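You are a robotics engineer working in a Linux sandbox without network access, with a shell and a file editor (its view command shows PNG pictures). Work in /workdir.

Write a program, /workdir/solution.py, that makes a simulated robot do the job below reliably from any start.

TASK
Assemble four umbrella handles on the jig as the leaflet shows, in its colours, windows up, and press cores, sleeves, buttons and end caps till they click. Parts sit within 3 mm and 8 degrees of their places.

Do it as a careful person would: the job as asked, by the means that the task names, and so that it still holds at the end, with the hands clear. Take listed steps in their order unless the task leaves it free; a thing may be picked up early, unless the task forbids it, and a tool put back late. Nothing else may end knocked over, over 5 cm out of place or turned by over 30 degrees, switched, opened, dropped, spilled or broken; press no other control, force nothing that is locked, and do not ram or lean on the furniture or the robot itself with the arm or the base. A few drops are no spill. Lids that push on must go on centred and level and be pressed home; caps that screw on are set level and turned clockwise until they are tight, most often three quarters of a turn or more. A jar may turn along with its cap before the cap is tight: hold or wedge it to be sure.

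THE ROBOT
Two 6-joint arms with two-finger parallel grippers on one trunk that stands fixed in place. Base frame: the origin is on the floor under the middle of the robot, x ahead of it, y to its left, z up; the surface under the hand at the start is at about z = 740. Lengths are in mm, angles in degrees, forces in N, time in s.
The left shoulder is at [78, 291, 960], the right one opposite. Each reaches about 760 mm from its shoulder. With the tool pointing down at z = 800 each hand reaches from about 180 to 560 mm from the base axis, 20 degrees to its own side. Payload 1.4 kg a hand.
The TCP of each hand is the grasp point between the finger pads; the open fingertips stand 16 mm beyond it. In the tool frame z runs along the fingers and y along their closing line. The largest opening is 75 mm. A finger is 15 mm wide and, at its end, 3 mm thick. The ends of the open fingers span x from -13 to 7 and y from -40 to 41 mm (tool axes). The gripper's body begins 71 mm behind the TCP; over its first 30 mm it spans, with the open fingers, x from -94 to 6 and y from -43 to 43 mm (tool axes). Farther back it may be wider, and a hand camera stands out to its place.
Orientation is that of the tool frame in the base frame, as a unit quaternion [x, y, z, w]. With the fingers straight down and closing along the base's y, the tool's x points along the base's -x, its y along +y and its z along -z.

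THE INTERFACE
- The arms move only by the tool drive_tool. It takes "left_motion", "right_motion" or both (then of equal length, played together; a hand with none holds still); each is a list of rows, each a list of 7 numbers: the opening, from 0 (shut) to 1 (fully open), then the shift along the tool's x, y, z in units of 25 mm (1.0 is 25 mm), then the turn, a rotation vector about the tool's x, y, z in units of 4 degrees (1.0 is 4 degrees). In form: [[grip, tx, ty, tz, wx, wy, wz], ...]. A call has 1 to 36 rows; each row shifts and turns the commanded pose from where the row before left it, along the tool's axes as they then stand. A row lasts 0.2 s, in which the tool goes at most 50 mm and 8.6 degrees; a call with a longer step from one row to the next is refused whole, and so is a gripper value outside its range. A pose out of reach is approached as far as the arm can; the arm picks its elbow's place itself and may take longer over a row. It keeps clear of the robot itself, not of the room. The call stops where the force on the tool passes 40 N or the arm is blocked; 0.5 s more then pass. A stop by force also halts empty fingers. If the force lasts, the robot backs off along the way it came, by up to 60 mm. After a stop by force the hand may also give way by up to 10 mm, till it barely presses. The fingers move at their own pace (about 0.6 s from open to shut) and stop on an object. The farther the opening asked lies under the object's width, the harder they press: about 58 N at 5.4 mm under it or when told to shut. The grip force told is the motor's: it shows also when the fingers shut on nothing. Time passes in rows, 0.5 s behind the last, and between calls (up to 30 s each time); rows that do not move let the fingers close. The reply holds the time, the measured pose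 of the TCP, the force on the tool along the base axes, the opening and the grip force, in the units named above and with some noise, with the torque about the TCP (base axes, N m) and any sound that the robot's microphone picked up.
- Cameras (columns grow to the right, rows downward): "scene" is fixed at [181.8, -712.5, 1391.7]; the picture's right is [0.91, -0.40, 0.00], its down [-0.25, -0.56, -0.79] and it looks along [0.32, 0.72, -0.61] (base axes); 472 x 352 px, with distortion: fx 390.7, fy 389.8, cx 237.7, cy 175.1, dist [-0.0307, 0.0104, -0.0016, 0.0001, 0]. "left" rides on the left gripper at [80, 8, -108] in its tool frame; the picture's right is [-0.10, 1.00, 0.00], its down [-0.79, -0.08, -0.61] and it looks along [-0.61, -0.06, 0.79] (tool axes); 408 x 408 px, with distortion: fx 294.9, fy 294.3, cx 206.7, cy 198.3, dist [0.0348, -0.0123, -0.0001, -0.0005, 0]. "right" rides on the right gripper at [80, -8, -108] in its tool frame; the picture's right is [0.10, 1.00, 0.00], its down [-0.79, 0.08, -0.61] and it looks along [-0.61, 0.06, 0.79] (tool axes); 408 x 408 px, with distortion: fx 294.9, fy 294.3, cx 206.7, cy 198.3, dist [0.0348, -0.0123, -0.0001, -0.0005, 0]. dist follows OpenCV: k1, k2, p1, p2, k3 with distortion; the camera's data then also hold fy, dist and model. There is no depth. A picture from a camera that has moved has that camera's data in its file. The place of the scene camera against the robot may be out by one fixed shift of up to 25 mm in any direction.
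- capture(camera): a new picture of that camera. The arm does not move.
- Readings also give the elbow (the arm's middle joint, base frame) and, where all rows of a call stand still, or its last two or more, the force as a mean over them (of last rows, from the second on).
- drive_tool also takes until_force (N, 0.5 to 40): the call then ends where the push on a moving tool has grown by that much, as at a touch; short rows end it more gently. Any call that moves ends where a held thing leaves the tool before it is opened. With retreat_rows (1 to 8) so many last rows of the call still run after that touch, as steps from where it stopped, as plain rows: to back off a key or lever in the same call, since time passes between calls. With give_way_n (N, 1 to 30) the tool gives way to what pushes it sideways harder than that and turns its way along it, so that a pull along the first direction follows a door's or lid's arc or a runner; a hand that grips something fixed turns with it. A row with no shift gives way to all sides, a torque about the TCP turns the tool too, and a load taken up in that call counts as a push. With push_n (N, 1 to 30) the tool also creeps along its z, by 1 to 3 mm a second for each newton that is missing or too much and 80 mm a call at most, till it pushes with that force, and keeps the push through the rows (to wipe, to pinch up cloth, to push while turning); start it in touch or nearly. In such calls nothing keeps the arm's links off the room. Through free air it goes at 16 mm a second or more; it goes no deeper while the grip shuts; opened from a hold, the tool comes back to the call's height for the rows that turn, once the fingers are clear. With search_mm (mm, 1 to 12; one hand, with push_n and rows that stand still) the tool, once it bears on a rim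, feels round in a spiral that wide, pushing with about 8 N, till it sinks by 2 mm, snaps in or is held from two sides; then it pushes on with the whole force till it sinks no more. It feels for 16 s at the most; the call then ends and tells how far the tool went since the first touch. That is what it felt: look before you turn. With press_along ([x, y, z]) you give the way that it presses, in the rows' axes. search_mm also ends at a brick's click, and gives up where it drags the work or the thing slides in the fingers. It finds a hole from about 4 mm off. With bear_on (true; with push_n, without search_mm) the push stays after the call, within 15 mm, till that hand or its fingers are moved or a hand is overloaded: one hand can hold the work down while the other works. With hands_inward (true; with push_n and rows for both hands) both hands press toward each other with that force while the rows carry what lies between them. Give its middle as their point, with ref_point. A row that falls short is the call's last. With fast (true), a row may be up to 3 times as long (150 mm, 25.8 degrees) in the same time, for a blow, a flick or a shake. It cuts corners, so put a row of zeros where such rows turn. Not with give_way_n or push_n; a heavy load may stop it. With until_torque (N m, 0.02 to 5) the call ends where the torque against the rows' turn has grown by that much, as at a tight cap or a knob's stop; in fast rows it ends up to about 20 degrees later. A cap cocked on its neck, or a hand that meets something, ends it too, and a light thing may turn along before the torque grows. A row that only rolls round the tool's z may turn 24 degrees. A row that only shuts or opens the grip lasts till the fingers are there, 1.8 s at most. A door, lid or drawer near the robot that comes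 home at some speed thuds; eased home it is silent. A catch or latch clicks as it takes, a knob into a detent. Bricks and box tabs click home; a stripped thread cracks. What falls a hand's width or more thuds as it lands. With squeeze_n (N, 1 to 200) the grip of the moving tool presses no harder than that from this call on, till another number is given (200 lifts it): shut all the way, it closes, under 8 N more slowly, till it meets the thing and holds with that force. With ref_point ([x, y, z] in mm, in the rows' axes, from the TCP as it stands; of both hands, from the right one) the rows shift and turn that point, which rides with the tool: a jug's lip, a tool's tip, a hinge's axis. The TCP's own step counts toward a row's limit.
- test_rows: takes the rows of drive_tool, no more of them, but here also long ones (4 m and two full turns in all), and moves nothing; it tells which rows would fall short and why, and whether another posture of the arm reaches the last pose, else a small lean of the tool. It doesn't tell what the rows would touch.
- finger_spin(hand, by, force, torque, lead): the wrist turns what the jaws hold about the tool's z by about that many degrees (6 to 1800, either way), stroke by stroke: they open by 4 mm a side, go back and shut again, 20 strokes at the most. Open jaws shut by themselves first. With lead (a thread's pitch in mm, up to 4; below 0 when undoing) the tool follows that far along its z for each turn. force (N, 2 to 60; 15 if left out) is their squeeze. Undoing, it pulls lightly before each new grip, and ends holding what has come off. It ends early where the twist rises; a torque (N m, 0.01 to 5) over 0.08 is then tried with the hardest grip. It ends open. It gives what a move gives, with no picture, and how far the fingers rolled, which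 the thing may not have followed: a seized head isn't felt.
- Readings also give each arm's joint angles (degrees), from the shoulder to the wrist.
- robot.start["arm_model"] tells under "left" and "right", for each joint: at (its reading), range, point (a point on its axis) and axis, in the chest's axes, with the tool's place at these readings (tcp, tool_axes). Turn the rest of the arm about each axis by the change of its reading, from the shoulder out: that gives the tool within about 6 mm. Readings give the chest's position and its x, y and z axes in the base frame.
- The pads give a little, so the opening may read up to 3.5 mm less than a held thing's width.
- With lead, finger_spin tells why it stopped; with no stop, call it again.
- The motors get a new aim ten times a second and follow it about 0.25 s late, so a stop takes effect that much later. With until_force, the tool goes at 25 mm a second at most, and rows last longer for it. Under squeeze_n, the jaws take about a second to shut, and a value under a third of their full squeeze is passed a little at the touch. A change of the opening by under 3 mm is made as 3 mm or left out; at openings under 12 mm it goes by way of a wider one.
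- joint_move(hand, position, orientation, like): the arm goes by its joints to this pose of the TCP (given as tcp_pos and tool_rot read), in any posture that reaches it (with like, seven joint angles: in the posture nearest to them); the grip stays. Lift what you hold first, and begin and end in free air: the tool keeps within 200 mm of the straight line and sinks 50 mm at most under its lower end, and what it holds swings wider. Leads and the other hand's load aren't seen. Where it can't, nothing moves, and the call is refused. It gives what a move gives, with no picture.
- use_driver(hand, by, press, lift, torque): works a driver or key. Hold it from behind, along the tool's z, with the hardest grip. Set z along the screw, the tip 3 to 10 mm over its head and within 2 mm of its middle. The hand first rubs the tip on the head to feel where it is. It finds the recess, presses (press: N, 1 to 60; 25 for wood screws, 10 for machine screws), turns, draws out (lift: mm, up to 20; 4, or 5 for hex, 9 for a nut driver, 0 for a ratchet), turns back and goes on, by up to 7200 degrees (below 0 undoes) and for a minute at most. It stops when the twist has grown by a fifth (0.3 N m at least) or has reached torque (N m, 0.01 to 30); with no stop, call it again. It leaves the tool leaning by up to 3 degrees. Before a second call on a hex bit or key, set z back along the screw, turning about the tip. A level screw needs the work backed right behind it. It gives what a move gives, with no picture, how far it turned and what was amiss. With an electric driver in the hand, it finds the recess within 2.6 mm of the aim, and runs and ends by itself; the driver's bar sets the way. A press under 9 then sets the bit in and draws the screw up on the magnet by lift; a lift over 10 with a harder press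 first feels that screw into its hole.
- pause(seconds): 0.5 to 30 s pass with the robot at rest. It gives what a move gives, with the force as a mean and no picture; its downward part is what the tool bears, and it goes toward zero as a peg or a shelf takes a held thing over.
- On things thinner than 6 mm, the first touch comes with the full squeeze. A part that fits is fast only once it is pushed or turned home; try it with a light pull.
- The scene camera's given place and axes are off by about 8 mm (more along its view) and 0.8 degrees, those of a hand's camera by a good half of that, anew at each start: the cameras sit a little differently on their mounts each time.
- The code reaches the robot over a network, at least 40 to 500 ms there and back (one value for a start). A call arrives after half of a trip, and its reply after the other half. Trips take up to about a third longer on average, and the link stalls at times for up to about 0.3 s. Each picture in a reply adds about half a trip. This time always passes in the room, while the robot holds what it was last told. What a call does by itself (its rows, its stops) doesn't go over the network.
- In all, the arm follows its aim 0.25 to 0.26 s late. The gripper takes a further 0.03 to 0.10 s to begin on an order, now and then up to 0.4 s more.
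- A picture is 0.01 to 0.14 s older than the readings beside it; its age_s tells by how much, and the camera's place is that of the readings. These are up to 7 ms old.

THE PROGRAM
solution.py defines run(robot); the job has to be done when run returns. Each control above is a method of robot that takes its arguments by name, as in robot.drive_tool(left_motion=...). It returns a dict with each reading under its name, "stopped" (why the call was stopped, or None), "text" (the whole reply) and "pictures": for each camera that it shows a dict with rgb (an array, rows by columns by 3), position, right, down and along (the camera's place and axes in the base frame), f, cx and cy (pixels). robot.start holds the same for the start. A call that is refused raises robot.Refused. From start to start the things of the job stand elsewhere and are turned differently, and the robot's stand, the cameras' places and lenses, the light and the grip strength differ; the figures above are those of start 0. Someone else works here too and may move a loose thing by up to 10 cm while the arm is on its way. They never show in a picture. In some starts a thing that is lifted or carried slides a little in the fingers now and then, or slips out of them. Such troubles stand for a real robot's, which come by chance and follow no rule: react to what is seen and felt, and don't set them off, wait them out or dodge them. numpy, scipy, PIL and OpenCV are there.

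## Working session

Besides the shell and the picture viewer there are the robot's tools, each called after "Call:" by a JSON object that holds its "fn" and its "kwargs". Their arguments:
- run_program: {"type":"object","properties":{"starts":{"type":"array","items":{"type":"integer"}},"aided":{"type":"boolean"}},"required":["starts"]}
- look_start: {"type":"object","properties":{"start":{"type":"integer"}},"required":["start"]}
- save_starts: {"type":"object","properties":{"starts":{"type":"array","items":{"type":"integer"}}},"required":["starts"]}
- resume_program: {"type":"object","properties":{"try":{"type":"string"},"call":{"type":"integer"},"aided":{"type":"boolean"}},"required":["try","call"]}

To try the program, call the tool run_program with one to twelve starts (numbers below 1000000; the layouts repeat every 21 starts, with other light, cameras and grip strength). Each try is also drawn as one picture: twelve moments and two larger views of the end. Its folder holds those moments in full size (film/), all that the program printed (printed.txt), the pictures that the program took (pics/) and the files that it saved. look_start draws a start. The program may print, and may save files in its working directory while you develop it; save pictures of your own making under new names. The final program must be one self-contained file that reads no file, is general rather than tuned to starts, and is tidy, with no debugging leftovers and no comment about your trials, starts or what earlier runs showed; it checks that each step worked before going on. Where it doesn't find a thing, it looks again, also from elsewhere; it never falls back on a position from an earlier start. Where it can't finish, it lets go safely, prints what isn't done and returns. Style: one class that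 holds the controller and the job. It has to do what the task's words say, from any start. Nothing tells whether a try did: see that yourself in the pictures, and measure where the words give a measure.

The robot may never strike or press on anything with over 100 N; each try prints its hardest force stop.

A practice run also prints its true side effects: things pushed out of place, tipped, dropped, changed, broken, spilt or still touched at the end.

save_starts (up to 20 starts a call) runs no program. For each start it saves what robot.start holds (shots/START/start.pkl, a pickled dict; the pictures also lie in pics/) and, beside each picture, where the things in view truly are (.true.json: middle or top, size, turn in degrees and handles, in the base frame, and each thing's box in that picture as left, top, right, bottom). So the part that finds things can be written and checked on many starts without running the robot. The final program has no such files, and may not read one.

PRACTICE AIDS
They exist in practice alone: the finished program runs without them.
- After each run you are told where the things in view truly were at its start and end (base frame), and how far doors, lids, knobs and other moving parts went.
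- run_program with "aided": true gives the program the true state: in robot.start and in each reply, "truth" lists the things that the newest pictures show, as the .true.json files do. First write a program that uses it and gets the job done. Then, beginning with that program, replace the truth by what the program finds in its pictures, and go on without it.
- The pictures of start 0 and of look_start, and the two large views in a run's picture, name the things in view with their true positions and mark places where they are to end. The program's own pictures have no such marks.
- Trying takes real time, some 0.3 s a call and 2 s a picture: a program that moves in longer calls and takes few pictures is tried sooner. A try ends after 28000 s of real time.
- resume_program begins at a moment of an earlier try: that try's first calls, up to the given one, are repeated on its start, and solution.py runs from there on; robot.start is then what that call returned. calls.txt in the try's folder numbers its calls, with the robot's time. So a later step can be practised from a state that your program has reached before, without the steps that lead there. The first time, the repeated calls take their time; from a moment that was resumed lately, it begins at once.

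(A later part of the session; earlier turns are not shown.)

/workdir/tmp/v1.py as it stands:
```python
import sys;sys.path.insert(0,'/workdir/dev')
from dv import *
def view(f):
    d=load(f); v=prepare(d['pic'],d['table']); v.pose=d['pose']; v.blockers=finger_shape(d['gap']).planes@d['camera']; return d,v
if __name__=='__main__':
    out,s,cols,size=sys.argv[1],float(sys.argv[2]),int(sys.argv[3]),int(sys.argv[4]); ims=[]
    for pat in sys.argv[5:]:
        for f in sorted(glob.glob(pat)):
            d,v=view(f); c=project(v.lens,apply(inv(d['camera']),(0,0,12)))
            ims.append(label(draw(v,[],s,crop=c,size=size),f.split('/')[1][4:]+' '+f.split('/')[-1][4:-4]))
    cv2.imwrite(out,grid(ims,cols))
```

```bash
cd /workdir && wc -l src/*.py && cat src/f_find.py
```

```text
   119 src/a_geom.py
   371 src/b_vision.py
   216 src/c_models.py
   294 src/d_job.py
   158 src/e_move.py
   197 src/f_find.py
   123 src/g_plan.py
   311 src/h_handle.py
   111 src/i_job.py
  1900 total

    # ------------------------------------------------------------------------------ finding things

    def loose(self, kind=None, colour=None):
        return [thing for thing in self.things
                if thing.slot is None and kind in (None, thing.kind.name) and colour in (None, thing.colour)]

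    def forget(self, things):
        self.things = [thing for thing in self.things if not any(thing is other for other in things)]

    def wanted(self, kind, colour):
        """How many parts of a kind and colour are neither on the jig nor known to lie anywhere."""
        return kind.colours.count(colour) - sum(thing.kind is kind and thing.colour == colour for thing in self.things)

    def surroundings(self, skip=None):
        """Everything known to stand on the table, but one thing."""
        return combine([(thing.pose, thing.kind.shape) for thing in self.loose() if thing is not skip]
                       + [(fixture.pose, fixture.shape) for fixture in self.fixtures] + [(self.jig, self.work)])

    def sweep(self):
        """Pictures of the whole table from both hands, each time from other places."""
        views, (swing, twirl) = [], ((0, 0), (-4, -25), (-2, 20))[self.sweeps % 3]
        self.sweeps += 1
        for hand, arm in self.arms.items():
            arm.opening = 75.
            self.park(hand)
        for station in np.add(SWEEP, (0, swing, 0, 0, twirl)):
            self.drive({hand: [(inverse(hand, around(hand, *station))[0], 1.)] for hand in HANDS}, 1)
            views += [self.look(hand) for hand in HANDS]
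        return views

    def viewpoints(self, place, count, hands=HANDS, skip=None):
        """A hand, and tool poses from which its camera sees a place from near by and from different sides."""
        scene, options = self.surroundings(skip), []
        poses = np.array([shift(*place) @ rotation @ shift(10 + .1 * back, 0, -105 - back) for rotation in OUTLOOKS for back in (0, 30)])
        poses = poses[apply(poses, hand_points(75))[..., 2].min(1) > SAFE_HEIGHT - 8]
        for hand in hands:
            lines = (poses @ self.arms[hand].camera)[:, :3, 3] - place
            costs = self.awkwardness(hand, poses) / 2 + ((np.degrees(np.arccos(unit(lines)[:, 2])) - 30) / 20) ** 2
            costs += norm(lines, axis=1) / 40 + self.chance.uniform(0, .6, len(poses))
            for depth in (0, 6):
                costs += 5 * hidden(lines, scene.planes @ shift(*place + (0, 0, 3 - depth)), -.5)
            chosen, total = [], 0
            for _ in range(count):
                best = np.argmin(costs)
                chosen, total = chosen + [poses[best]] * int(np.isfinite(costs[best])), total + costs[best]
                costs += 8 * np.exp(-(norm(unit(lines) - unit(lines[best]), axis=1) / .4) ** 2)
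            options.append((total, hand, chosen))
        return min(options, key=lambda option: option[0])[1:]

    def look_at(self, place, count=1, hands=HANDS, skip=None):
        hand, poses = self.viewpoints(place, count, hands, skip)
        self.make_room(hand)
        self.arms[hand].opening, views = 75., []
        for pose in poses:
            self.travel(hand, pose)
            views.append(self.look(hand))
        return views

    def calibrate(self, views):
        """Calibrates cameras and arms on the fingers and the jig; gives the further views that it took."""
        more = []
        for hand, side in zip(HANDS, (1, -1)):
            own = [view for view in views if view.hand == hand]
            self.calibrate_camera(hand, own[:7])
            self.balance_colours(hand, own)
            sights = 0
            for x, y in ((-15, 60), (-15, -20), (-60, 20), (50, 60), (-15, 130), (-100, 60)):
                for view in self.look_at(apply(self.jig, (x, side * y, 0)), 2, [hand]) if sights < 4 else []:
                    sights += self.sight_jig(view) if sights else self.find_jig(view)
                    more.append(view)
            if not sights and not any(self.find_jig(view) for view in own[::-1]):
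                raise RuntimeError('the jig is not to be seen')
        return more

    def survey(self):
        """Finds all the parts that are not yet on the jig."""
        views = self.sweep()
        if self.sweeps == 1:
            views += self.calibrate(views)
        for x, y in ((45, 110), (45, 0), (45, -110), (-25, -80), (-25, 80)):
            views += self.look_at(apply(self.jig, (x, y, -32)))
        for view in views:
            self.place_view(view)
        self.take_stock(views)

    def take_stock(self, views):
        self.forget(self.loose())
        self.map_table(views)
        for kind in sorted(self.kinds.values(), key=lambda kind: -kind.area[1] - 1000 * kind.round):
            for colour in dict.fromkeys(kind.colours):
                self.things += self.spot(views, kind, colour, self.wanted(kind, colour), .3)

    def inspect(self, thing):
        """Looks closely at where a thing should be; tells whether it lies there or near by, and forgets it if not."""
        self.forget([thing])
        for _ in range(3):
            place = thing.pose[:3, 3]
            views = self.look_at(place, 2)
            for fixture in self.fixtures:
                if views and len(fixture.shape.edges) and (np.abs(apply(inv(fixture.pose), place)) < (65, 145, 30)).all():
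                    fixture.pose = (self.find_tray(views[:1], fixture.pose) or fixture).pose
            for found in self.spot(views, thing.kind, thing.colour, 1, .3, place):
                symmetries = [np.eye(4)] if thing.kind.round else thing.kind.grasps.symmetries
                pose = max((found.pose @ symmetry for symmetry in symmetries), key=lambda pose: np.trace(inv(thing.pose) @ pose))
                confirmed = thing.score > .42 and norm(untwist(inv(thing.pose) @ pose)) < 25
                if thing.kind.name in ('core', 'sleeve') and pose[2, 3] < TABLE + thing.kind.rests[0][2, 3] + 5:
                    pose = find_roll(thing.kind.shape, pose, views)
                thing.pose, thing.score, thing.doubt = pose, found.score, upright_doubt(pose, (4, 4, 2.5), (2, 2, 4))
                if found.score > (.42 if confirmed else .55):
                    self.things.append(thing)
                    return True
        self.blanks.append(thing)
        return False

    def map_table(self, views):
        """Works out where the table is bare, and where the holders and the leaflet stand."""
        votes = {name: np.zeros(CELLS.shape[:2]) for name in ('seen', 'table', 'wood', 'white')}
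        for view in views:
            pixels, seen = in_sight(view, CELLS)
            tones = sample(view.tone, pixels)
            for name in votes:
                votes[name] += seen if name == 'seen' else seen & painted(tones, name)
        self.bare = cv2.morphologyEx(np.uint8(votes['table'] > .35 * votes['seen']), cv2.MORPH_OPEN, np.ones((5, 5)))
        self.top = cv2.convexHull(np.float32(CELLS[self.bare > 0, :2]))
        self.wall = self.top[..., 1].max() + 5
        wood = (votes['wood'] > .5 * votes['seen']) & (votes['seen'] > 1)
        behind = (apply(inv(self.jig), CELLS)[..., 0] > 50) & (votes['table'] < 1) & (votes['white'] > .5 * votes['seen'])
        self.wood, self.fixtures = CELLS[wood], []
        for mask, rise in ((wood, (0, 0, 10)), (behind, (100, 0, 280))):
            count, labels = cv2.connectedComponents(cv2.morphologyEx(np.uint8(mask), cv2.MORPH_OPEN, np.ones((3, 3))))
            for cells in (CELLS[labels == label, :2] for label in range(1, count)):
                if len(cells) > 120:
                    centre, size, angle = cv2.minAreaRect(np.float32(cells))
                    pose = shift(*centre, TABLE + 10) @ turn('z', angle + 90 * (size[0] > size[1]))
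                    foot = np.insert(cv2.convexHull(np.float32(cells))[:, 0], 2, TABLE, axis=1)
                    foot = foot if len(foot) < 9 else np.insert(cv2.boxPoints((centre, size, angle)), 2, TABLE, axis=1)
                    tray = abs(min(size) - 86) < 9 and self.find_tray(views, pose)
                    self.fixtures.append(tray or Record(pose=np.eye(4), shape=plain([np.vstack([foot, foot + rise])])))

    @staticmethod
    def find_tray(views, guess):
        """The holder with two rails if it stands near a pose, else None."""
        model, doubt = tray_shape(), spread([4, 4, 2], [.5, .5, 2])
        near = sorted(views, key=lambda view: np.abs(apply(inv(view.pose), guess[:3, 3]) - (0, -40, 200)) @ (1, 1, .5))[:2]
        fits = [(fit(sharpen(view), model, inv(view.pose) @ guess @ turn('z', flip), doubt, reach=12, widths=(4, 3, 2, 1.4, 1)), view)
                for view in near for flip in (0, 180)]
        result, view = max(fits, key=lambda pair: pair[0].quality * pair[0].support ** .2)
        return Record(pose=view.pose @ result.pose, shape=model) if result.quality > .6 else None

    def floor(self, kind, place):
        """The height of what a part would lie on at a place; a round part hides most of its holder."""
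        if kind.round:
            return TABLE + 10 * (np.sum(norm((self.wood - place)[:, :2], axis=1) < 55) > 40)
        heights = TABLE + np.arange(0, 26.)
        ground = combine([(fixture.pose, fixture.shape) for fixture in self.fixtures] + [(self.jig, PLATE)])
        return heights[distance(np.c_[np.tile(place[:2], (len(heights), 1)), heights - .5], ground) <= 0].max()

    def spot(self, views, kind, colour, count, least, near=None):
        """Up to so many parts of a kind and colour that these views show with at least some score, the likeliest first."""
        scene, masks, groups, things = self.surroundings(), [patches(view, colour) for view in views] * (count > 0), [], []
        if kind.name == 'core':
            masks = [cv2.morphologyEx(np.uint8(mask), cv2.MORPH_CLOSE, np.ones((5, 5))) > 0 for mask in masks]
        level, size = apply(kind.rests[0], kind.middle)[2], np.sqrt(kind.area[1])

        def exposed(view, place):
            points = apply(inv(view.pose), [place + (0, 0, 4)])
            return in_sight(view, place)[1] and not hidden(points, scene.planes @ view.pose, -1)[0]

        def votes(group):
            place = group[0].place
            return len(group) - sum(exposed(view, place) and not cv2.getRectSubPix(np.uint8(mask), (17, 17), in_sight(view, place)[0]).any()
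                                    for view, mask in zip(views, masks))

        found = [blob for view, mask in zip(views, masks) for blob in blobs(view, mask, TABLE + 5 + level, *kind.area)]
        for blob in sorted(found, key=lambda blob: blob.range):
            blob.floor = self.floor(kind, blob.place)
            blob.place = on_level(blob.view, blob.pixel, blob.floor + level)[0]
            inside = cv2.pointPolygonTest(self.top, tuple(blob.place[:2]), True) > 4
            if inside and (near is None or norm(blob.place - near) < 130) and exposed(blob.view, blob.place):
                group = next((group for group in groups if norm(group[0].place - blob.place) < 9 + size / 4), None)
                if group is None:
                    groups.append([blob])
                elif all(other.view is not blob.view for other in group):
                    group.append(blob)
        for vote, group in sorted(((votes(group), group) for group in groups), key=lambda pair: -pair[0])[:2 * count + 5]:
            if vote > 0:
                score, pose = identify(kind, group[:3], group[0].floor, kind.rests + kind.leaning * int(group[0].floor > TABLE + 9))
                score += .025 * min(vote - 3, 2) - (0 if near is None else min(norm((pose[:3, 3] - near)[:2]) / 200, .2))
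                score -= .15 * sum(near is None and blank.kind is kind and norm((blank.pose - pose)[:3, 3]) < 15 for blank in self.blanks)
                things.append(Record(kind=kind, colour=colour, pose=pose, slot=None, sides=None, score=score,
                                     doubt=upright_doubt(pose, (4, 4, 2.5), (2, 2, 4))))
        chosen = []
        for thing in sorted(things, key=lambda thing: -thing.score):
            if thing.score > least and all(norm((thing.pose - other.pose)[:3, 3]) > .7 * size for other in chosen):
                chosen.append(thing)
        return chosen[:count]
```

```bash
cd /workdir && cat tmp/p5.py && cat dev/ex.py && cat build.py && cat tmp/ed1.py
```

```text
from v1 import *
from sv import *
A=stock(7)
for f in A.fixtures: print(len(f.shape.edges),untwist(f.pose).round(),f.shape.solids[0].round().tolist() if not len(f.shape.edges) else '')
for t in A.loose('core'): print(untwist(t.pose).round(1),t.score)
for t in truth(7):
    if 'holder' in t['name'] or 'core' in t['name']: print(t['name'],t['centre'],t.get('size'),t.get('yaw'))
A,V,T=survey(7)
old=Assembler.find_tray
def ft(views,guess):
    model, doubt = tray_shape(), spread([4, 4, 2], [.5, .5, 2])
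    near = sorted(views, key=lambda view: np.abs(apply(inv(view.pose), guess[:3, 3]) - (0, -40, 200)) @ (1, 1, .5))[:2]
    print('tray?',untwist(guess).round(),[round(fit(sharpen(view), model, inv(view.pose) @ guess @ turn('z', flip), doubt, reach=12, widths=(4, 3, 2, 1.4, 1)).quality,2) for view in near for flip in (0, 180)])
    return old(views,guess)
Assembler.find_tray=staticmethod(ft)
A.take_stock(V)
for f in A.fixtures: print(len(f.shape.edges),untwist(f.pose).round(),f.shape.solids[0].round().tolist() if not len(f.shape.edges) else '')
for t in A.loose('core'): print(untwist(t.pose).round(1),t.score)
cv2.imwrite('tmp/o.png',mosaic(A,V,step=1.2))
import sys;sys.path.insert(0,'/workdir/dev')
from dv import *
import traceback,resource
def quiet(): sys.stdout=open('out.txt','w',buffering=1)
class Abort(BaseException): pass
class Proxy:
    limit=2200
    def __init__(s,r): s.r=r; s.n=0; s.start=r.start; s.Refused=r.Refused; s.truth=r.start.get('truth') or []; s.t=0; s.seen={}
    def __getattr__(s,k):
        f=getattr(s.r,k)
        def g(**a):
            s.n+=1
            if s.n>s.limit: raise Abort()
            r=f(**a); s.t=r.get('time_s',s.t)
            if k=='capture': s.truth=r.get('truth') or []; s.seen.update({t['name']:t for t in s.truth})
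            else:
                ex=[l for l in r['text'].split('\n') if l and not l.startswith(('time_s','left_','right_','chest','truth','right joints allow','left joints allow','stops so far','head pan')) and 'hardest press' not in l]
                if ex: print('   [%d] REPLY'%s.n,' | '.join(ex)[:200])
            return r
        return g
def pd(P): return '(%.0f %.0f %.0f) yaw %.0f tilt %.0f'%(*P[:3,3],np.degrees(np.arctan2(P[1,0],P[0,0])),np.degrees(np.arccos(np.clip(P[2,2],-1,1))))
def td(t): return '%s %s %s s%.2f'%(t.colour,t.kind.name,pd(t.pose),t.score)
class X(Assembler):
    def __init__(s,robot):
        quiet(); s.last=None; Assembler.__init__(s,Proxy(robot)); pickle.dump(robot.start,open('start.pkl','wb')); s.resumed=False; s.slot=0
    def save(s,name):
        d={k:v for k,v in s.__dict__.items() if k not in('robot','reply','last','view')}; d['_n']=s.robot.n
        pickle.dump(d,open('state_%04d.pkl'%s.robot.n,'wb')); print('== %s  call %d t %.0f cpu %.0f MB %d'%(name,s.robot.n,s.robot.t,time.process_time(),resource.getrusage(0).ru_maxrss//1024))
    @classmethod
    def restore(cls,robot,f):
        quiet(); s=cls.__new__(cls); s.last=None; d=load(f); s.robot=Proxy(robot); s.robot.n=d.pop('_n'); s.__dict__.update(d); s.resumed=True
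        K=part_kinds()
        for k in K: s.kinds[k].__dict__.update(K[k].__dict__)
        return s
    def keep(s,name,**k):
        v=s.view; a=s.arms[v.hand]
        pickle.dump(dict(tag=name,n=v.n,h=v.hand,gap=v.gap,c=v.command,q=v.joints,truth=s.robot.truth,pose=v.pose,camera=a.camera,jig=s.jig,grip=a.grip if a.held else None,held=a.held and a.held.kind.name,table=a.table.copy(),**k),open('looks.pkl','ab'))
    def near(s,th,r=45):
        T=sorted([t for t in s.robot.truth if t['name'].endswith(th.kind.name)],key=lambda t:norm(t['centre']-th.pose[:3,3]))
        return ' | true %s (%.0f %.0f %.0f) yaw %s tilt %s'%(T[0]['name'],*T[0]['centre'],T[0].get('yaw'),T[0].get('tilt')) if T and norm(T[0]['centre']-th.pose[:3,3])<r else ' | no truth near'
    def off(s,h):
        a=s.arms[h]; o=s.offset(h,s.slot); return '%.1f (%.1f %.1f) r%s'%(o[0],*o[1],np.round(untwist(inv(s.jig)@s.tool(h)@a.grip)[3:],1))
    # ---- logged steps
    def look(s,h):
        s.view=Assembler.look(s,h); s.view.n=s.robot.n; s.keep('look'); return s.view
    def find_all(s):
        if s.resumed: return True
        r=Assembler.find_all(s); print('FIND_ALL',r); return r
    def clear_jig(s):
        if any(s.in_the_way(t.pose[:3,3]) for t in s.loose('catch')+s.loose('button')): s.save('clear')
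        return Assembler.clear_jig(s)
    def fit_part(s,kind,slot):
        if not s.fitted(kind,slot): s.slot=slot; s.save('%s %d'%(kind.name,slot))
        return Assembler.fit_part(s,kind,slot)
    def recover(s):
        print('   in',' < '.join(f.name for f in traceback.extract_tb(sys.exc_info()[2])[::-1] if 'prog.py' in f.filename),'call',s.robot.n); Assembler.recover(s)
    def find_jig(s,v):
        r=Assembler.find_jig(s,v); print('   find_jig',v.hand,r,'Q %.2f'%(s.last.quality if s.last else 0),pd(s.jig)); return r
    def take_stock(s,views):
        pickle.dump(dict(calls=[v.n for v in views],errors=s.errors,doubt=s.doubt,arms={h:(a.camera,a.table) for h,a in s.arms.items()}),open('survey_%04d.pkl'%s.robot.n,'wb'))
        Assembler.take_stock(s,views); print('STOCK call',s.robot.n,'fixtures',[('tray '+pd(f.pose)) if len(f.shape.edges) else np.round(f.shape.solids[0].mean(0)).tolist() for f in s.fixtures])
        for t in s.loose(): print('     ',td(t))
    def inspect(s,th):
        t=td(th); n=s.robot.n; r=Assembler.inspect(s,th); print('  inspect[%d+%d] %s -> %s'%(n,s.robot.n-n,t,pd(th.pose)+' s%.2f'%th.score+s.near(th) if r else 'NONE'+s.near(th,130))); return r
    def feel_floor(s,th,v): r=Assembler.feel_floor(s,th,v); print('   floor %.2f'%r)
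    def press_button(s,h,th,slot,c):
        n=s.robot.n; r=Assembler.press_button(s,h,th,slot,c); print('  BUTTON[%d]'%n,r,s.near(Record(kind=th.kind,pose=s.seat(th.kind,slot))),'seat',s.seat(th.kind,slot)[:3,3]); return r
    def poke(s,h,p): Assembler.poke(s,h,p); print('   poke',(s.tool(h)-pinch(frame(s.tool(h)[:3,:3]),p))[:3,3])
    def shift_aside(s,th,slot,direct=None):
        print('  stage? %s direct %s'%(td(th),direct and '%s %.1f'%(direct.hand,direct.cost))); r=Assembler.shift_aside(s,th,slot,direct)
        if r: print('  STAGED',td(th),'call',s.robot.n)
        return r
    def pick(s,th,plan,exact):
        print('  pick[%d] %s cost %.1f w %.1f open %.1f'%(s.robot.n,plan.hand,plan.cost,plan.width,plan.opening),np.round(untwist(plan.grasp@DOWN),1),'tool',np.round(untwist(plan.start@plan.grasp@DOWN)[3:])); Assembler.pick(s,th,plan,exact)
    def mount(s,h,slot):
        print('  mount[%d]'%s.robot.n); th=s.arms[h].held; Assembler.mount(s,h,slot); print('  MOUNTED',th.kind.name,slot,'clicks',s.clicks)
    def enter(s,h,slot,b):
        r=Assembler.enter(s,h,slot,b); print('  entered[%d]'%s.robot.n,r); return r
    def settle(s,h,*a,**k):
        n=s.robot.n; r=Assembler.settle(s,h,*a,**k); print('   settle %.2f in %d'%(r,s.robot.n-n)); return r
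    def press(s,h,d):
        p=s.tool(h)[:3,3]; r=Assembler.press(s,h,d); print('  press[%d]'%s.robot.n,r,'at',s.force,'of %.1f'%norm(s.strongest(h,s.arms[h].joints,d,0)),s.tool(h)[:3,3]-p); return r
    def slide(s,h,slot,goal):
        o=s.off(h); r=Assembler.slide(s,h,slot,goal); print('   slide',o,'->',s.off(h)); return r
    def nudge(s,h,*a): Assembler.nudge(s,h,*a); print('   nudge',a[1:],s.off(h) if s.arms[h].held else '')
    def note_touch(s,h,e): print('   touch %.2f'%e); Assembler.note_touch(s,h,e)
    def locate(s,th,v):
        P=th.pose; q=Assembler.locate(s,th,v); print('   locate[%d] %s Q %.2f'%(v.n,th.kind.name,q),untwist(inv(P)@th.pose),s.near(th)); s.keep('loc',kind=th.kind.name,thing=th.pose); return q
    def check_grip(s,v):
        a=s.arms[v.hand]; P=a.first_grip; q=Assembler.check_grip(s,v); print('   grip[%d] gap %.1f Q %.2f'%(v.n,a.gap,q),untwist(inv(P)@a.grip),'' if P is a.first_grip else 'SLID'); s.keep('grip'); return q
    def sight_jig(s,v,b=None):
        P=inv(v.pose)@s.jig; s.last=None; r=Assembler.sight_jig(s,v,b); print('   jig[%d]'%v.n,r,'Q %.2f'%(s.last.quality if s.last else 0),untwist(inv(P)@inv(v.pose)@s.jig)); s.keep('jig'); return r
    def check_catch(s,h,th,slot):
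        try: Assembler.check_catch(s,h,th,slot)
        finally: print('  catch check[%d]'%s.robot.n,s.near(Record(kind=th.kind,pose=s.seat(th.kind,slot))))
def go(robot,resume=None,cls=X):
    s=cls.restore(robot,resume) if resume else cls(robot)
    try: s.assemble(); s.save('end')
    except Abort: print('ABORT')
    except Exception: traceback.print_exc(file=sys.stdout)
    for h,a in s.arms.items(): print('drag',h,a.drag.ravel())
import glob,sys
src=''.join(open(f).read() for f in sorted(glob.glob('/workdir/src/[a-z]_*.py')))
open('/workdir/dev/prog.py','w').write(src.rstrip()+'\n')
if 'final' in sys.argv: open('/workdir/solution.py','w').write(src.rstrip()+'\n')
import re
def sub(f,a,b,n=1):
    s=open('src/'+f).read(); assert s.count(a)>=1,(f,a); assert n!=1 or s.count(a)==1,(f,a,s.count(a)); open('src/'+f,'w').write(s.replace(a,b))
def between(f,a,b,new):
    s=open('src/'+f).read(); i=s.index(a); j=s.index(b,i) if b else len(s); open('src/'+f,'w').write(s[:i]+new+s[j:])
```

```bash
cd /workdir && cat src/d_job.py src/e_move.py
```

```text
# ---------------------------------------------------------------------------------- the robot

HANDS = ('left', 'right')
STIFFNESS = np.array([80., 80, 80, 10, 10, 10])                     # N m per radian
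FRICTION = np.array([.38, .62, .2, .65, .67, .56])                  # degrees by which a joint trails its command
LEVER_FRICTION = np.array([0, .0011, .0009, .0022, 0, 0])           # more for each mm that the tool stands out from it
BEND_FRICTION = np.array([0, .008, .0045, 0, 0, 0])                 # and for each degree that it is bent
IMBALANCE = {'left': (-.03, -.1, -.22, 0, .01, .08), 'right': (0, -.4, .02, -.02, .1, .11)}   # its lag when at ease
EASE = np.array([.13, .22, .18, .29, .29, .27])                     # so much less lag is left after a small step
KICK = np.array([.1, .4, .3, .5, .5, .5])                           # the brief extra lead that frees a joint
FLEX = np.array([.3, .1, .07, .08, .15, .13])                       # the share of a lag that the motors don't read
FLEX_RANGE = np.array([[-.46, -1.54, -1.32, -.94, -.66, -.6], [.46, 1.43, .72, .72, .77, .66]])   # the lags that it holds for
SLACK = np.array([.14, .07, .1, .15, .15, .15])                     # what no calibration foretells, in degrees
SLACK_TRAVEL = np.array([.8, 8, 8, 8, 4, 4])                        # the travel that renews it
SCATTER = np.array([.08, .16, .2, .15, .1, .1])                    # by how much a small step misses
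MOST_LAG = 27.5                                                     # beyond this the arm counts as blocked
MOST_FORCE = 35.
FEELING = .1                                                        # the pace of a move that may end in a touch
SAFE_HEIGHT = 826.
TRUNK_EDGE = np.array([161., 834])                                  # x and z of the upper front edge of the robot's stand
OFFSET, PLAY, BASE, TOOL = (slice(6 * i, 6 * i + 6) for i in range(4))
JIG = slice(48, 54)
JIG_GUESS = shift(500, 70, PEG_HEIGHT)
PLATE = plain([block(-74, 0, -160, 160, -42, -33.8)])
SWEEP = ((230, -28, 930, -12, 0), (230, 15, 930, -12, 0), (230, 45, 930, -12, 0), (370, 33, 940, 0, 0), (470, 26, 950, 18, 0),
         (470, 4, 950, 18, 0), (370, 8, 940, 0, 0), (370, -22, 940, 0, 0), (470, -18, 950, 18, 0), (435, -20, 885, 0, 90),
         (330, 0, 930, 0, 0))
ASIDES = np.array(list(product(np.arange(-4, 4.1, .25), repeat=2)))
OUTLOOKS = [turn('z', yaw) @ turn('y', -pitch) @ DOWN @ turn('z', roll)
            for yaw in range(-90, 91, 15) for pitch in range(-25, 46, 10) for roll in range(-90, 91, 45)]
CELLS = np.stack(np.meshgrid(np.arange(170, 725, 3.), np.arange(-560, 740, 3.), [TABLE + 5], indexing='ij'), -1)[:, :, 0]


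def base_of(hand):
    return shift(60, 300 if hand == 'left' else -300, 920)


def around(hand, radius, bearing, height, pitch=0., roll=0.):
    """A tool pose by its distance from the arm's base, its bearing toward the arm's own side and its lean outward."""
    pose = shift(60, -300, height) @ turn('z', -bearing) @ shift(radius) @ turn('y', -pitch) @ DOWN @ turn('z', -roll)
    return pose * MIRROR[hand]


def flex(lag):
    return (FLEX - .04) * np.clip(lag, *FLEX_RANGE) + .04 * lag


def sag(joints):
    return np.multiply.outer(.75 * np.sin(np.radians(joints[..., 1:4].sum(-1))), np.eye(6)[3])


class Assembler:
    """The controller of both arms, and the job."""

    def __init__(self, robot):
        self.robot, self.clicks, self.sweeps, self.chance = robot, 0, 0, np.random.default_rng(0)
        self.blanks, self.failures, self.wall = [], [], 605.
        self.errors, self.doubt = np.zeros(54), np.zeros((54, 54))
        self.doubt[JIG, JIG] = spread([50, 80, .5], [.05, .05, 8])
        self.work, self.kinds, self.things, self.fixtures, self.arms = jig_shape(), part_kinds(), [], [], {}
        for index, hand in enumerate(HANDS):
            self.arms[hand] = Record(span=slice(24 * index, 24 * index + 24), opening=75., drag=np.zeros((2, 6)),
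                                     table=np.float32([5.14, .08, .21]), held=None, grip=None, adrift=True)
            self.doubt[self.arms[hand].span, self.arms[hand].span] = self.first_doubt(hand)
        self.read(robot.start)
        for hand, arm in self.arms.items():
            arm.command = arm.anchor = arm.joints
            arm.mount = inv(forward(hand, arm.joints)[0]) @ self.camera_reading(robot.start['pictures'][hand])
            arm.camera = arm.mount

    # ------------------------------------------------------------------------------ where the hands truly are

    @staticmethod
    def first_doubt(hand):
        """The covariance of an arm's errors: they turn the tool much more than they shift it."""
        doubt = np.diag(np.r_[.5, .6, .7, 2.5, 2, 3, SLACK, 4, 4, 3, .25, .25, .01, .7, .5, 1.2, .25, .3, .2] ** 2)
        pose, jacobian = forward(hand, np.array([20., 35, 80, 60, 90, 20]))
        mix = np.eye(24)
        mix[12:15, 3] = -pose[:3, :3] @ jacobian[:3, 3]
        return mix @ doubt @ mix.T

    def tool(self, hand, sensitivity=False):
        """The tool's true pose, as far as it is known; also its twist for each of the arm's errors, if asked."""
        arm = self.arms[hand]
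        errors = self.errors[arm.span]
        links = arm.joints + errors[OFFSET] + errors[PLAY] * self.kept(hand) + sag(arm.joints) - flex(arm.command - arm.joints)
        pose, jacobian = forward(hand, links)
        pose = base_of(hand) @ twist(errors[BASE]) @ inv(base_of(hand)) @ pose @ twist(errors[TOOL])
        if sensitivity:
            return pose, np.c_[jacobian, jacobian, adjoint(inv(pose) @ base_of(hand)), np.eye(6)]
        return pose

    def angles(self, hand, poses):
        """The angles that the motors would read, but for their flex, at true tool poses; and the room to the limits."""
        errors = self.errors[self.arms[hand].span]
        base = base_of(hand) @ twist(errors[BASE]) @ inv(base_of(hand))
        links, room = inverse(hand, inv(base) @ poses @ inv(twist(errors[TOOL])))
        return links - errors[OFFSET] - errors[PLAY] * self.kept(hand) - sag(links), room

    @property
    def jig(self):
        return JIG_GUESS @ twist(self.errors[JIG])

    def kept(self, hand):
        """The share of each joint's play that is still as it was at the hand's last picture."""
        arm = self.arms[hand]
        return np.exp(-np.maximum(np.abs(arm.joints - arm.anchor) - .08, 0) / SLACK_TRAVEL)

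    def note_joints(self, hand, joints):
        """Brings what is known of an arm's play up to the joint angles of a picture."""
        arm, keep = self.arms[hand], np.ones(len(self.errors))
        arm.joints = joints
        keep[arm.span][PLAY] = self.kept(hand)
        fresh = np.zeros(len(self.errors))
        fresh[arm.span][PLAY] = SLACK ** 2
        self.errors *= keep
        self.doubt = self.doubt * np.outer(keep, keep) + np.diag(fresh * (1 - keep ** 2))
        arm.anchor = joints

    def listen(self, reply):
        self.clicks += 'snap' in str(reply.get('heard'))
        return reply

    def read(self, reply):
        self.reply = self.listen(reply)
        for hand, arm in self.arms.items():
            joints = np.delete(reply[hand + '_joint angles'], 2)
            pose, jacobian = forward(hand, joints)
            miss = apply(inv(pose), reply[hand + '_tcp_pos'])
            arm.joints = joints + jacobian[:3].T @ np.linalg.solve(jacobian[:3] @ jacobian[:3].T + 2 * np.eye(3), miss)
            arm.gap = reply[hand + '_finger_gap']
        return reply

    # ------------------------------------------------------------------------------ looking

    @staticmethod
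    def camera_reading(picture):
        axes = np.c_[picture['right'], picture['down'], picture['along']]
        return frame(Rotation.from_matrix(axes).as_matrix(), picture['position'])

    def look(self, hand):
        """A new picture from a hand's camera, with what is needed to place it later."""
        arm = self.arms[hand]
        picture = self.listen(self.robot.capture(camera=hand))['pictures'][hand]
        self.note_joints(hand, inverse(hand, self.camera_reading(picture) @ inv(arm.mount))[0])
        view = prepare(picture, arm.table)
        view.hand, view.joints, view.command, view.gap = hand, arm.joints, arm.command, arm.gap
        self.place_view(view)
        return view

    def place_view(self, view):
        arm = self.arms[view.hand]
        now = arm.joints, arm.command
        arm.joints, arm.command = view.joints, view.command
        tool, view.sensitivity = self.tool(view.hand, True)
        arm.joints, arm.command = now
        view.pose = tool @ arm.camera
        fingers = combine([(inv(arm.camera), finger_shape(view.gap))])
        view.blockers, view.free = fingers.planes, ~cover(view, fingers.solids, 3)

    def calibrate_camera(self, hand, views):
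        """Finds where the camera sits on its hand from the fingers in its pictures."""
        arm, fingers = self.arms[hand], finger_shape(views[0].gap)
        nominal = inv(arm.mount)
        doubt = adjoint(arm.mount) @ spread([3, 3, 5.5], .35) @ adjoint(arm.mount).T
        views = [sharpen(prepare(view.lens, arm.table)) for view in views]
        pose = max((fit(view, fingers, nominal, doubt * 3, reach=24, start=shift(z=depth) @ nominal)
                    for view in views[:3] for depth in (-9, -3, 3, 9)), key=lambda result: result.support).pose
        for _ in range(2):
            results = [fit(view, fingers, pose, spread(3, 1), widths=(1.4, 1)) for view in views]
            information = sum(result.information for result in results) * 4 / len(views)
            pull = sum(result.information @ untwist(inv(pose) @ result.pose) for result in results) * 4 / len(views)
            pose = pose @ twist(np.linalg.solve(information + inv(doubt), pull + inv(doubt) @ untwist(inv(pose) @ nominal)))
        arm.camera = inv(pose)

    def balance_colours(self, hand, views):
        """Takes the commonest pale yellow on the table's plane for the table's tone in this camera."""
        grid, tones = np.array(list(product(range(230, 640, 12), range(-450, 560, 12), [TABLE]))), []
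        for view in views:
            points = apply(inv(view.pose), grid)
            pixels = project(view.lens, points)
            seen = (points[:, 2] > 50) & (pixels > 0).all(1) & (pixels < view.rgb.shape[0]).all(1)
            tones.append(sample(view.tone, pixels[None])[0][seen])
        tones = np.vstack(tones)
        tones = tones[(tones[:, 0] > -.4) & (norm(tones[:, 1:], axis=1) < .15)]
        middle = np.median(tones, axis=0)
        for _ in range(4):
            middle = np.median(tones[norm(tones[:, 1:] - middle[1:], axis=1) < .05], axis=0)
        self.arms[hand].table += middle
        for view in views:
            vars(view).update(vars(prepare(view.lens, self.arms[hand].table)))
            self.place_view(view)

    def find_jig(self, view):
        """Looks for the jig by the coloured labels on its wall; tells whether it was found."""
        self.note_joints(view.hand, view.joints)
        self.place_view(view)
        pose, slopes = self.expect_jig(view)
        doubt = slopes @ self.doubt @ slopes.T + spread(.5, .2)
        marks = []
        for y, colour, area in zip(PEGS, ('red', 'blue', 'pink', 'teal'), (60, 200, 200, 200)):
            for blob in blobs(view, patches(view, colour), PEG_HEIGHT + 14, .3 * area, 2 * area):
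                if np.abs(blob.place - apply(self.jig, (0, y, 0))).max() < 170:
                    marks.append(((9.2, y, 14), blob.pixel, blob.place))
        pairs = [(a, b) for a, b in product(marks, marks)
                 if a[0][1] > b[0][1] and norm((a[2] - b[2]) / (a[0][1] - b[0][1]) - (0, 1, 0)) < .4]
        best, sharp = None, sharpen(view)
        for group in sorted(pairs, key=lambda pair: pair[1][0][1] - pair[0][0][1])[:8] + [(mark,) for mark in marks[:6]]:
            points, pixels = (np.array([mark[i] for mark in group]) for i in (0, 1))
            for roll in (0, -4, 4):
                start = pin(view, pose @ turn('x', roll), doubt, points, pixels)
                result = fit(sharp, self.work, pose, 2 * doubt, reach=5, widths=(5, 4, 3, 2, 1.4, 1, 1), start=start)
                if result.support > 80 and (best is None or result.quality > best.quality):
                    best = result
            if best and best.quality > .72:
                break
        self.last = best
        if best is None or best.quality < .58:
            return False
        self.learn(view, best)
        return True

    def expect_jig(self, view):
        """Where the jig should be in a view, and how that depends on the errors."""
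        pose = inv(view.pose) @ self.jig
        slopes = np.zeros((6, len(self.errors)))
        slopes[:, self.arms[view.hand].span] = -adjoint(inv(self.arms[view.hand].camera @ pose)) @ view.sensitivity
        slopes[:, JIG] = np.eye(6)
        return pose, slopes

    def learn(self, view, result):
        """Corrects the arm's errors and the jig's place by a fit of the jig."""
        pose, slopes = self.expect_jig(view)
        noise = inv(result.information + 1e-4 * np.eye(6)) + spread(.1, .03)
        gain = self.doubt @ slopes.T @ inv(slopes @ self.doubt @ slopes.T + noise)
        self.errors = self.errors + gain @ untwist(inv(pose) @ result.pose)
        self.doubt = self.doubt - gain @ slopes @ self.doubt
        self.doubt = (self.doubt + self.doubt.T) / 2
        self.place_view(view)

    def sight_jig(self, view, blockers=None):
        """Measures the jig in a view and learns from it; tells whether that worked."""
        pose, slopes = self.expect_jig(view)
        doubt = slopes @ self.doubt @ slopes.T * 3 + spread(.3, .1)
        edges = visible(view, pose, self.work, blockers)[0]
        if len(edges) < 60:
            return False
        jacobian = outline(view, pose, edges)[2]
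        reach = min(40., 1.5 * np.sqrt(np.percentile(np.einsum('ij,jk,ik->i', jacobian, doubt, jacobian), 80)))
        result = fit(sharpen(view), self.work, pose, doubt, blockers, reach, (5, 4, 3, 2, 1.4, 1) if reach > 12 else (2.5, 2, 1.4, 1))
        self.last = result
        if result.quality < (.55 if reach > 12 else .4):
            return False
        self.learn(view, result)
        return True

    # ------------------------------------------------------------------------------ motors

    def rows(self, hand, commands):
        """The rows of drive_tool that take an arm's command through (joint angles, pace) pairs."""
        arm, rows = self.arms[hand], []
        pose = forward(hand, arm.command)[0]
        for goal, pace in commands:
            for count in range(1, 200):
                poses = [pose] + [forward(hand, q)[0] for q in np.linspace(arm.command, goal, count + 1)[1:]]
                steps = np.array([untwist(inv(a) @ b) for a, b in zip(poses, poses[1:])]) / [25, 25, 25, 4, 4, 4]
                if norm(steps.reshape(-1, 3), axis=1).max() < 1.95 * pace:
                    break
            rows += [[arm.opening / 75, *step] for step in steps.tolist()]
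            pose, arm.command = poses[-1], np.array(goal)
        return rows

    def drive(self, commands, rest=0, **options):
        """Plays joint commands, given for each hand that moves; tells why it stopped, if it did."""
        rows = {hand: self.rows(hand, goals) for hand, goals in commands.items()}
        count = max(map(len, rows.values())) + rest
        for hand in rows:
            rows[hand] += [[self.arms[hand].opening / 75] + [0.] * 6] * (count - len(rows[hand]))
        for first in range(0, count, 36):
            motions = {hand + '_motion': rows[hand][first:first + 36] for hand in rows}
            reply = self.read(self.robot.drive_tool(**motions, **options))
            if reply['stopped'] or 'out of reach' in reply['text']:
                for hand in rows:
                    self.arms[hand].command, self.arms[hand].adrift = self.arms[hand].joints.copy(), True
                return reply['stopped'] or 'out of reach'
        return None

    def take_command(self, hand, joints):
        """Goes to joint angles in free air, which also makes them the known command."""
        arm, pose = self.arms[hand], forward(hand, joints)[0]
        quaternion = Rotation.from_matrix(pose[:3, :3]).as_quat()
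        reply = self.read(self.robot.joint_move(hand=hand, position=pose[:3, 3].tolist(), orientation=quaternion.tolist()))
        arm.adrift = bool(reply['stopped'])
        arm.command = arm.joints.copy() if arm.adrift else np.array(joints)

    def links(self, hand):
        arm = self.arms[hand]
        return arm.joints - flex(arm.command - arm.joints)

    def strain(self, hand, joints, force):
        """How far the commands have to lead the joints for the tool to push with a force (base axes)."""
        pose, jacobian = forward(hand, joints)
        return np.degrees(np.degrees(jacobian[:3].T @ pose[:3, :3].T @ force) / 1000 / STIFFNESS)

    def friction(self, hand, way=0.):
        """How far the joints trail their commands while they turn one way (1) or the other (-1), or are at ease (0)."""
        arm = self.arms[hand]
        pose, jacobian = forward(hand, arm.joints)
        levers = -np.degrees(pose[2, :3] @ jacobian[:3])
        size = FRICTION + LEVER_FRICTION * levers + BEND_FRICTION * arm.joints + arm.drag[1]
        return IMBALANCE[hand] + arm.drag[0] + way * size

    def note_lag(self, hand, way, excess):
        """Learns from the joints that have just turned and trailed by so much more than foreseen."""
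        arm, excess = self.arms[hand], np.clip(excess, -.5, .5) * way
        arm.drag = np.clip(arm.drag + [.22 * excess * way, .1 * excess], [[-.6], [-.3]], [[.6], [.3]])

    def steer(self, hand, goals, pace=1., **options):
        """Takes the links through joint angles: each command leads by the friction of the way its joint goes."""
        now, commands, way = self.links(hand), [], np.zeros(6)
        low, easy, high = self.friction(hand, np.array([[-1], [0], [1]]))
        lead = np.clip(self.arms[hand].command - now, low, high)
        for goal in goals:
            way = np.sign(goal - now) * (np.abs(goal - now) > .04)
            lag = easy + way * (high - easy) * (1 if pace < .5 else .6)
            fresh = np.where(way, lag + flex(lag), lead)
            if pace < .5 and np.abs(fresh - lead).max() > .4:
                commands.append((now + .85 * fresh + .15 * lead, 1.))
            now, lead = np.where(way, goal, now), fresh
            commands.append((now + lead, pace))
        if self.drive({hand: commands}, 1, **options):
            raise RuntimeError('the arm met something on its way')
        if FEELING < pace < .5:
            self.note_lag(hand, way, now - self.links(hand))

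    def step(self, hand, steps):
        """Turns some links by a little."""
        arm, start, way = self.arms[hand], self.links(hand), np.sign(steps)
        lag = self.friction(hand, way) - way * EASE
        lag += .18 * np.clip(start + steps + flex(lag) - arm.joints, -1, 1)
        lag = np.where(way, lag, np.clip(arm.command - arm.joints, *self.friction(hand, np.array([[-.55], [.55]]))))
        command = start + steps + flex(lag) + lag
        if self.drive({hand: [(command + way * KICK, 1.), (command, 1.)]}):
            raise RuntimeError('the arm met something on its way')
        self.note_lag(hand, way, start + steps - self.links(hand))

    def route(self, hand, poses, step=12.):
        """The joint angles along straight lines from where the tool is through these poses."""
        points = [self.tool(hand)]
        for goal in poses:
            start = points[-1]
            way = untwist(inv(start) @ goal)
            count = int(max(norm(way[:3]), 3 * norm(way[3:])) / step + .99)
            points += [start @ twist(way * (i + 1) / count) for i in range(count)]
        goals, room = self.angles(hand, np.array(points[1:] or points))
        if room.min() < -8:
            raise RuntimeError('a pose is out of reach')
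        return goals

    def move(self, hand, poses, pace=1., **options):
        """Moves the tool along straight lines."""
        self.steer(hand, self.route(hand, poses, 45 * pace), pace, **options)

    def lowest(self, hand, pose):
        arm = self.arms[hand]
        points = [hand_points(arm.gap)] + ([apply(arm.grip, solid) for solid in arm.held.kind.shape.solids] if arm.held else [])
        return apply(pose, np.vstack(points))[:, 2].min()

    def above(self, hand, pose):
        """The pose raised over everything on the table, and drawn in as far as the arm's reach asks."""
        pose = shift(z=max(0, SAFE_HEIGHT - self.lowest(hand, pose))) @ pose
        inward = unit((base_of(hand) - pose)[:3, 3] * (1, 1, 0))
        poses = np.array([shift(*inward * length) @ pose for length in range(0, 61, 5)])
        return poses[np.argmax(np.minimum(self.angles(hand, poses)[1], 0))]

    def travel(self, hand, goal):
        """Goes to a pose over the top of everything on the table, and well round the shoulder."""
        up, over = self.above(hand, self.tool(hand)), self.above(hand, goal)
        radials = [(pose @ (0, 0, -108, 1) - base_of(hand)[:, 3])[:3] * (1, 1, 0) for pose in (up, over)]
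        first, last = (shift(*unit(radial) * max(0, 205 - norm(radial))) @ pose for radial, pose in zip(radials, (up, over)))
        poses, ends = [up, first], self.angles(hand, np.array([first, last]))[0]
        if self.arms[hand].adrift:
            self.move(hand, poses, .5)
            poses = []
            with suppress(self.robot.Refused):
                self.take_command(hand, ends[0])
        count = int(np.abs(ends[1] - ends[0]).max() / 7) + 1
        for part in np.arange(1, count) / count:
            pose = first @ inv(forward(hand, ends[0])[0]) @ forward(hand, ends[0] + part * (ends[1] - ends[0]))[0]
            pose[2, 3] += max(up[2, 3] + part * (over[2, 3] - up[2, 3]) - pose[2, 3], SAFE_HEIGHT - self.lowest(hand, pose))
            poses.append(pose)
        self.move(hand, poses + [last, over, goal])

    def park(self, hand):
        if norm((self.tool(hand) - around(hand, 260, 25, 950))[:3, 3]) > 40:
            self.travel(hand, around(hand, 260, 25, 950))

    def make_room(self, hand):
        self.park(HANDS[hand == 'left'])

    def settle(self, hand, goal, tolerance, point=np.eye(4), tries=6):
        """Brings a frame that rides with the tool to a goal, moving only the joints that help; gives the miss."""
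        arm, tolerance = self.arms[hand], np.array(tolerance, float)
        for attempt in range(tries + 1):
            miss = untwist(inv(self.tool(hand) @ point) @ goal) / tolerance
            if norm(miss) < 1 or attempt == tries:
                return norm(miss)
            jacobian = adjoint(inv(point)) @ forward(hand, arm.joints)[1] / tolerance[:, None]
            options = []
            for chosen in np.array(list(product((0, 1), repeat=6))[1:]):
                slopes = jacobian * chosen
                steps = np.linalg.solve(slopes.T @ slopes + .05 * np.eye(6), slopes.T @ miss) * chosen
                options.append((norm(miss - slopes @ steps) ** 2 + .4 * norm(slopes * SCATTER) ** 2, steps))
            self.step(hand, min(options, key=lambda option: option[0])[1])

    def strongest(self, hand, joints, axes, slant):
        """The greatest push along the first of three axes, if it may slant by so much to spare the wrist."""
        angles = np.radians(np.arange(0, 360, 15))
        ways = np.c_[np.ones(len(angles)), slant * np.sin(angles), slant * np.cos(angles)] @ axes
        forces = np.array([way * MOST_LAG / np.abs(self.strain(hand, joints, way)).max() for way in ways])
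        force = forces[np.argmax(forces @ axes[0])]
        return force * min(1, MOST_FORCE / norm(force))

    def neutral(self, hand):
        """The command that holds the arm where it is, with no push."""
        return self.links(hand) + self.friction(hand)

    def nudge(self, hand, axes, along, across):
        """Pushes lightly along the first of three axes while a side force goes round, so that an edge slips in."""
        joints = self.arms[hand].joints
        pose, jacobian = forward(hand, joints)
        steps = np.linalg.solve(jacobian, np.r_[axes[0] @ pose[:3, :3], 0, 0, 0])
        command = self.links(hand) + self.friction(hand, np.clip(steps / .05, -.8, .8) * (STIFFNESS > 50))
        forces = [(along, across * np.sin(a), across * np.cos(a)) for a in np.radians(np.arange(0, 361, 45))] + [(along, 0, 0)]
        self.drive({hand: [(command + self.strain(hand, joints, force @ axes), .5) for force in forces]})

    def press(self, hand, axes):
        """Pushes ever harder along the first of three axes till the part clicks; tells whether it did."""
        joints, start, command, clicks = self.arms[hand].joints, self.tool(hand), self.neutral(hand), self.clicks
        straight, *slanted = (self.strongest(hand, joints, axes, slant) for slant in (0, .1, .2, .3, .4))
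        for force in [straight * size / norm(straight) for size in np.r_[3, np.arange(6, norm(straight), 2)]] + [straight] + slanted:
            stop = self.drive({hand: [(command + self.strain(hand, joints, force), .6)]})
            self.force = axes @ force
            if stop or self.clicks > clicks or norm(self.tool(hand)[:3, 3] - start[:3, 3]) > 10:
                break
        self.drive({hand: [(self.neutral(hand), 1.)]})
        return self.clicks > clicks

    def set_fingers(self, hand, opening, **options):
        self.arms[hand].opening = opening
        self.drive({hand: []}, 1, **options)
        return self.arms[hand].gap
```

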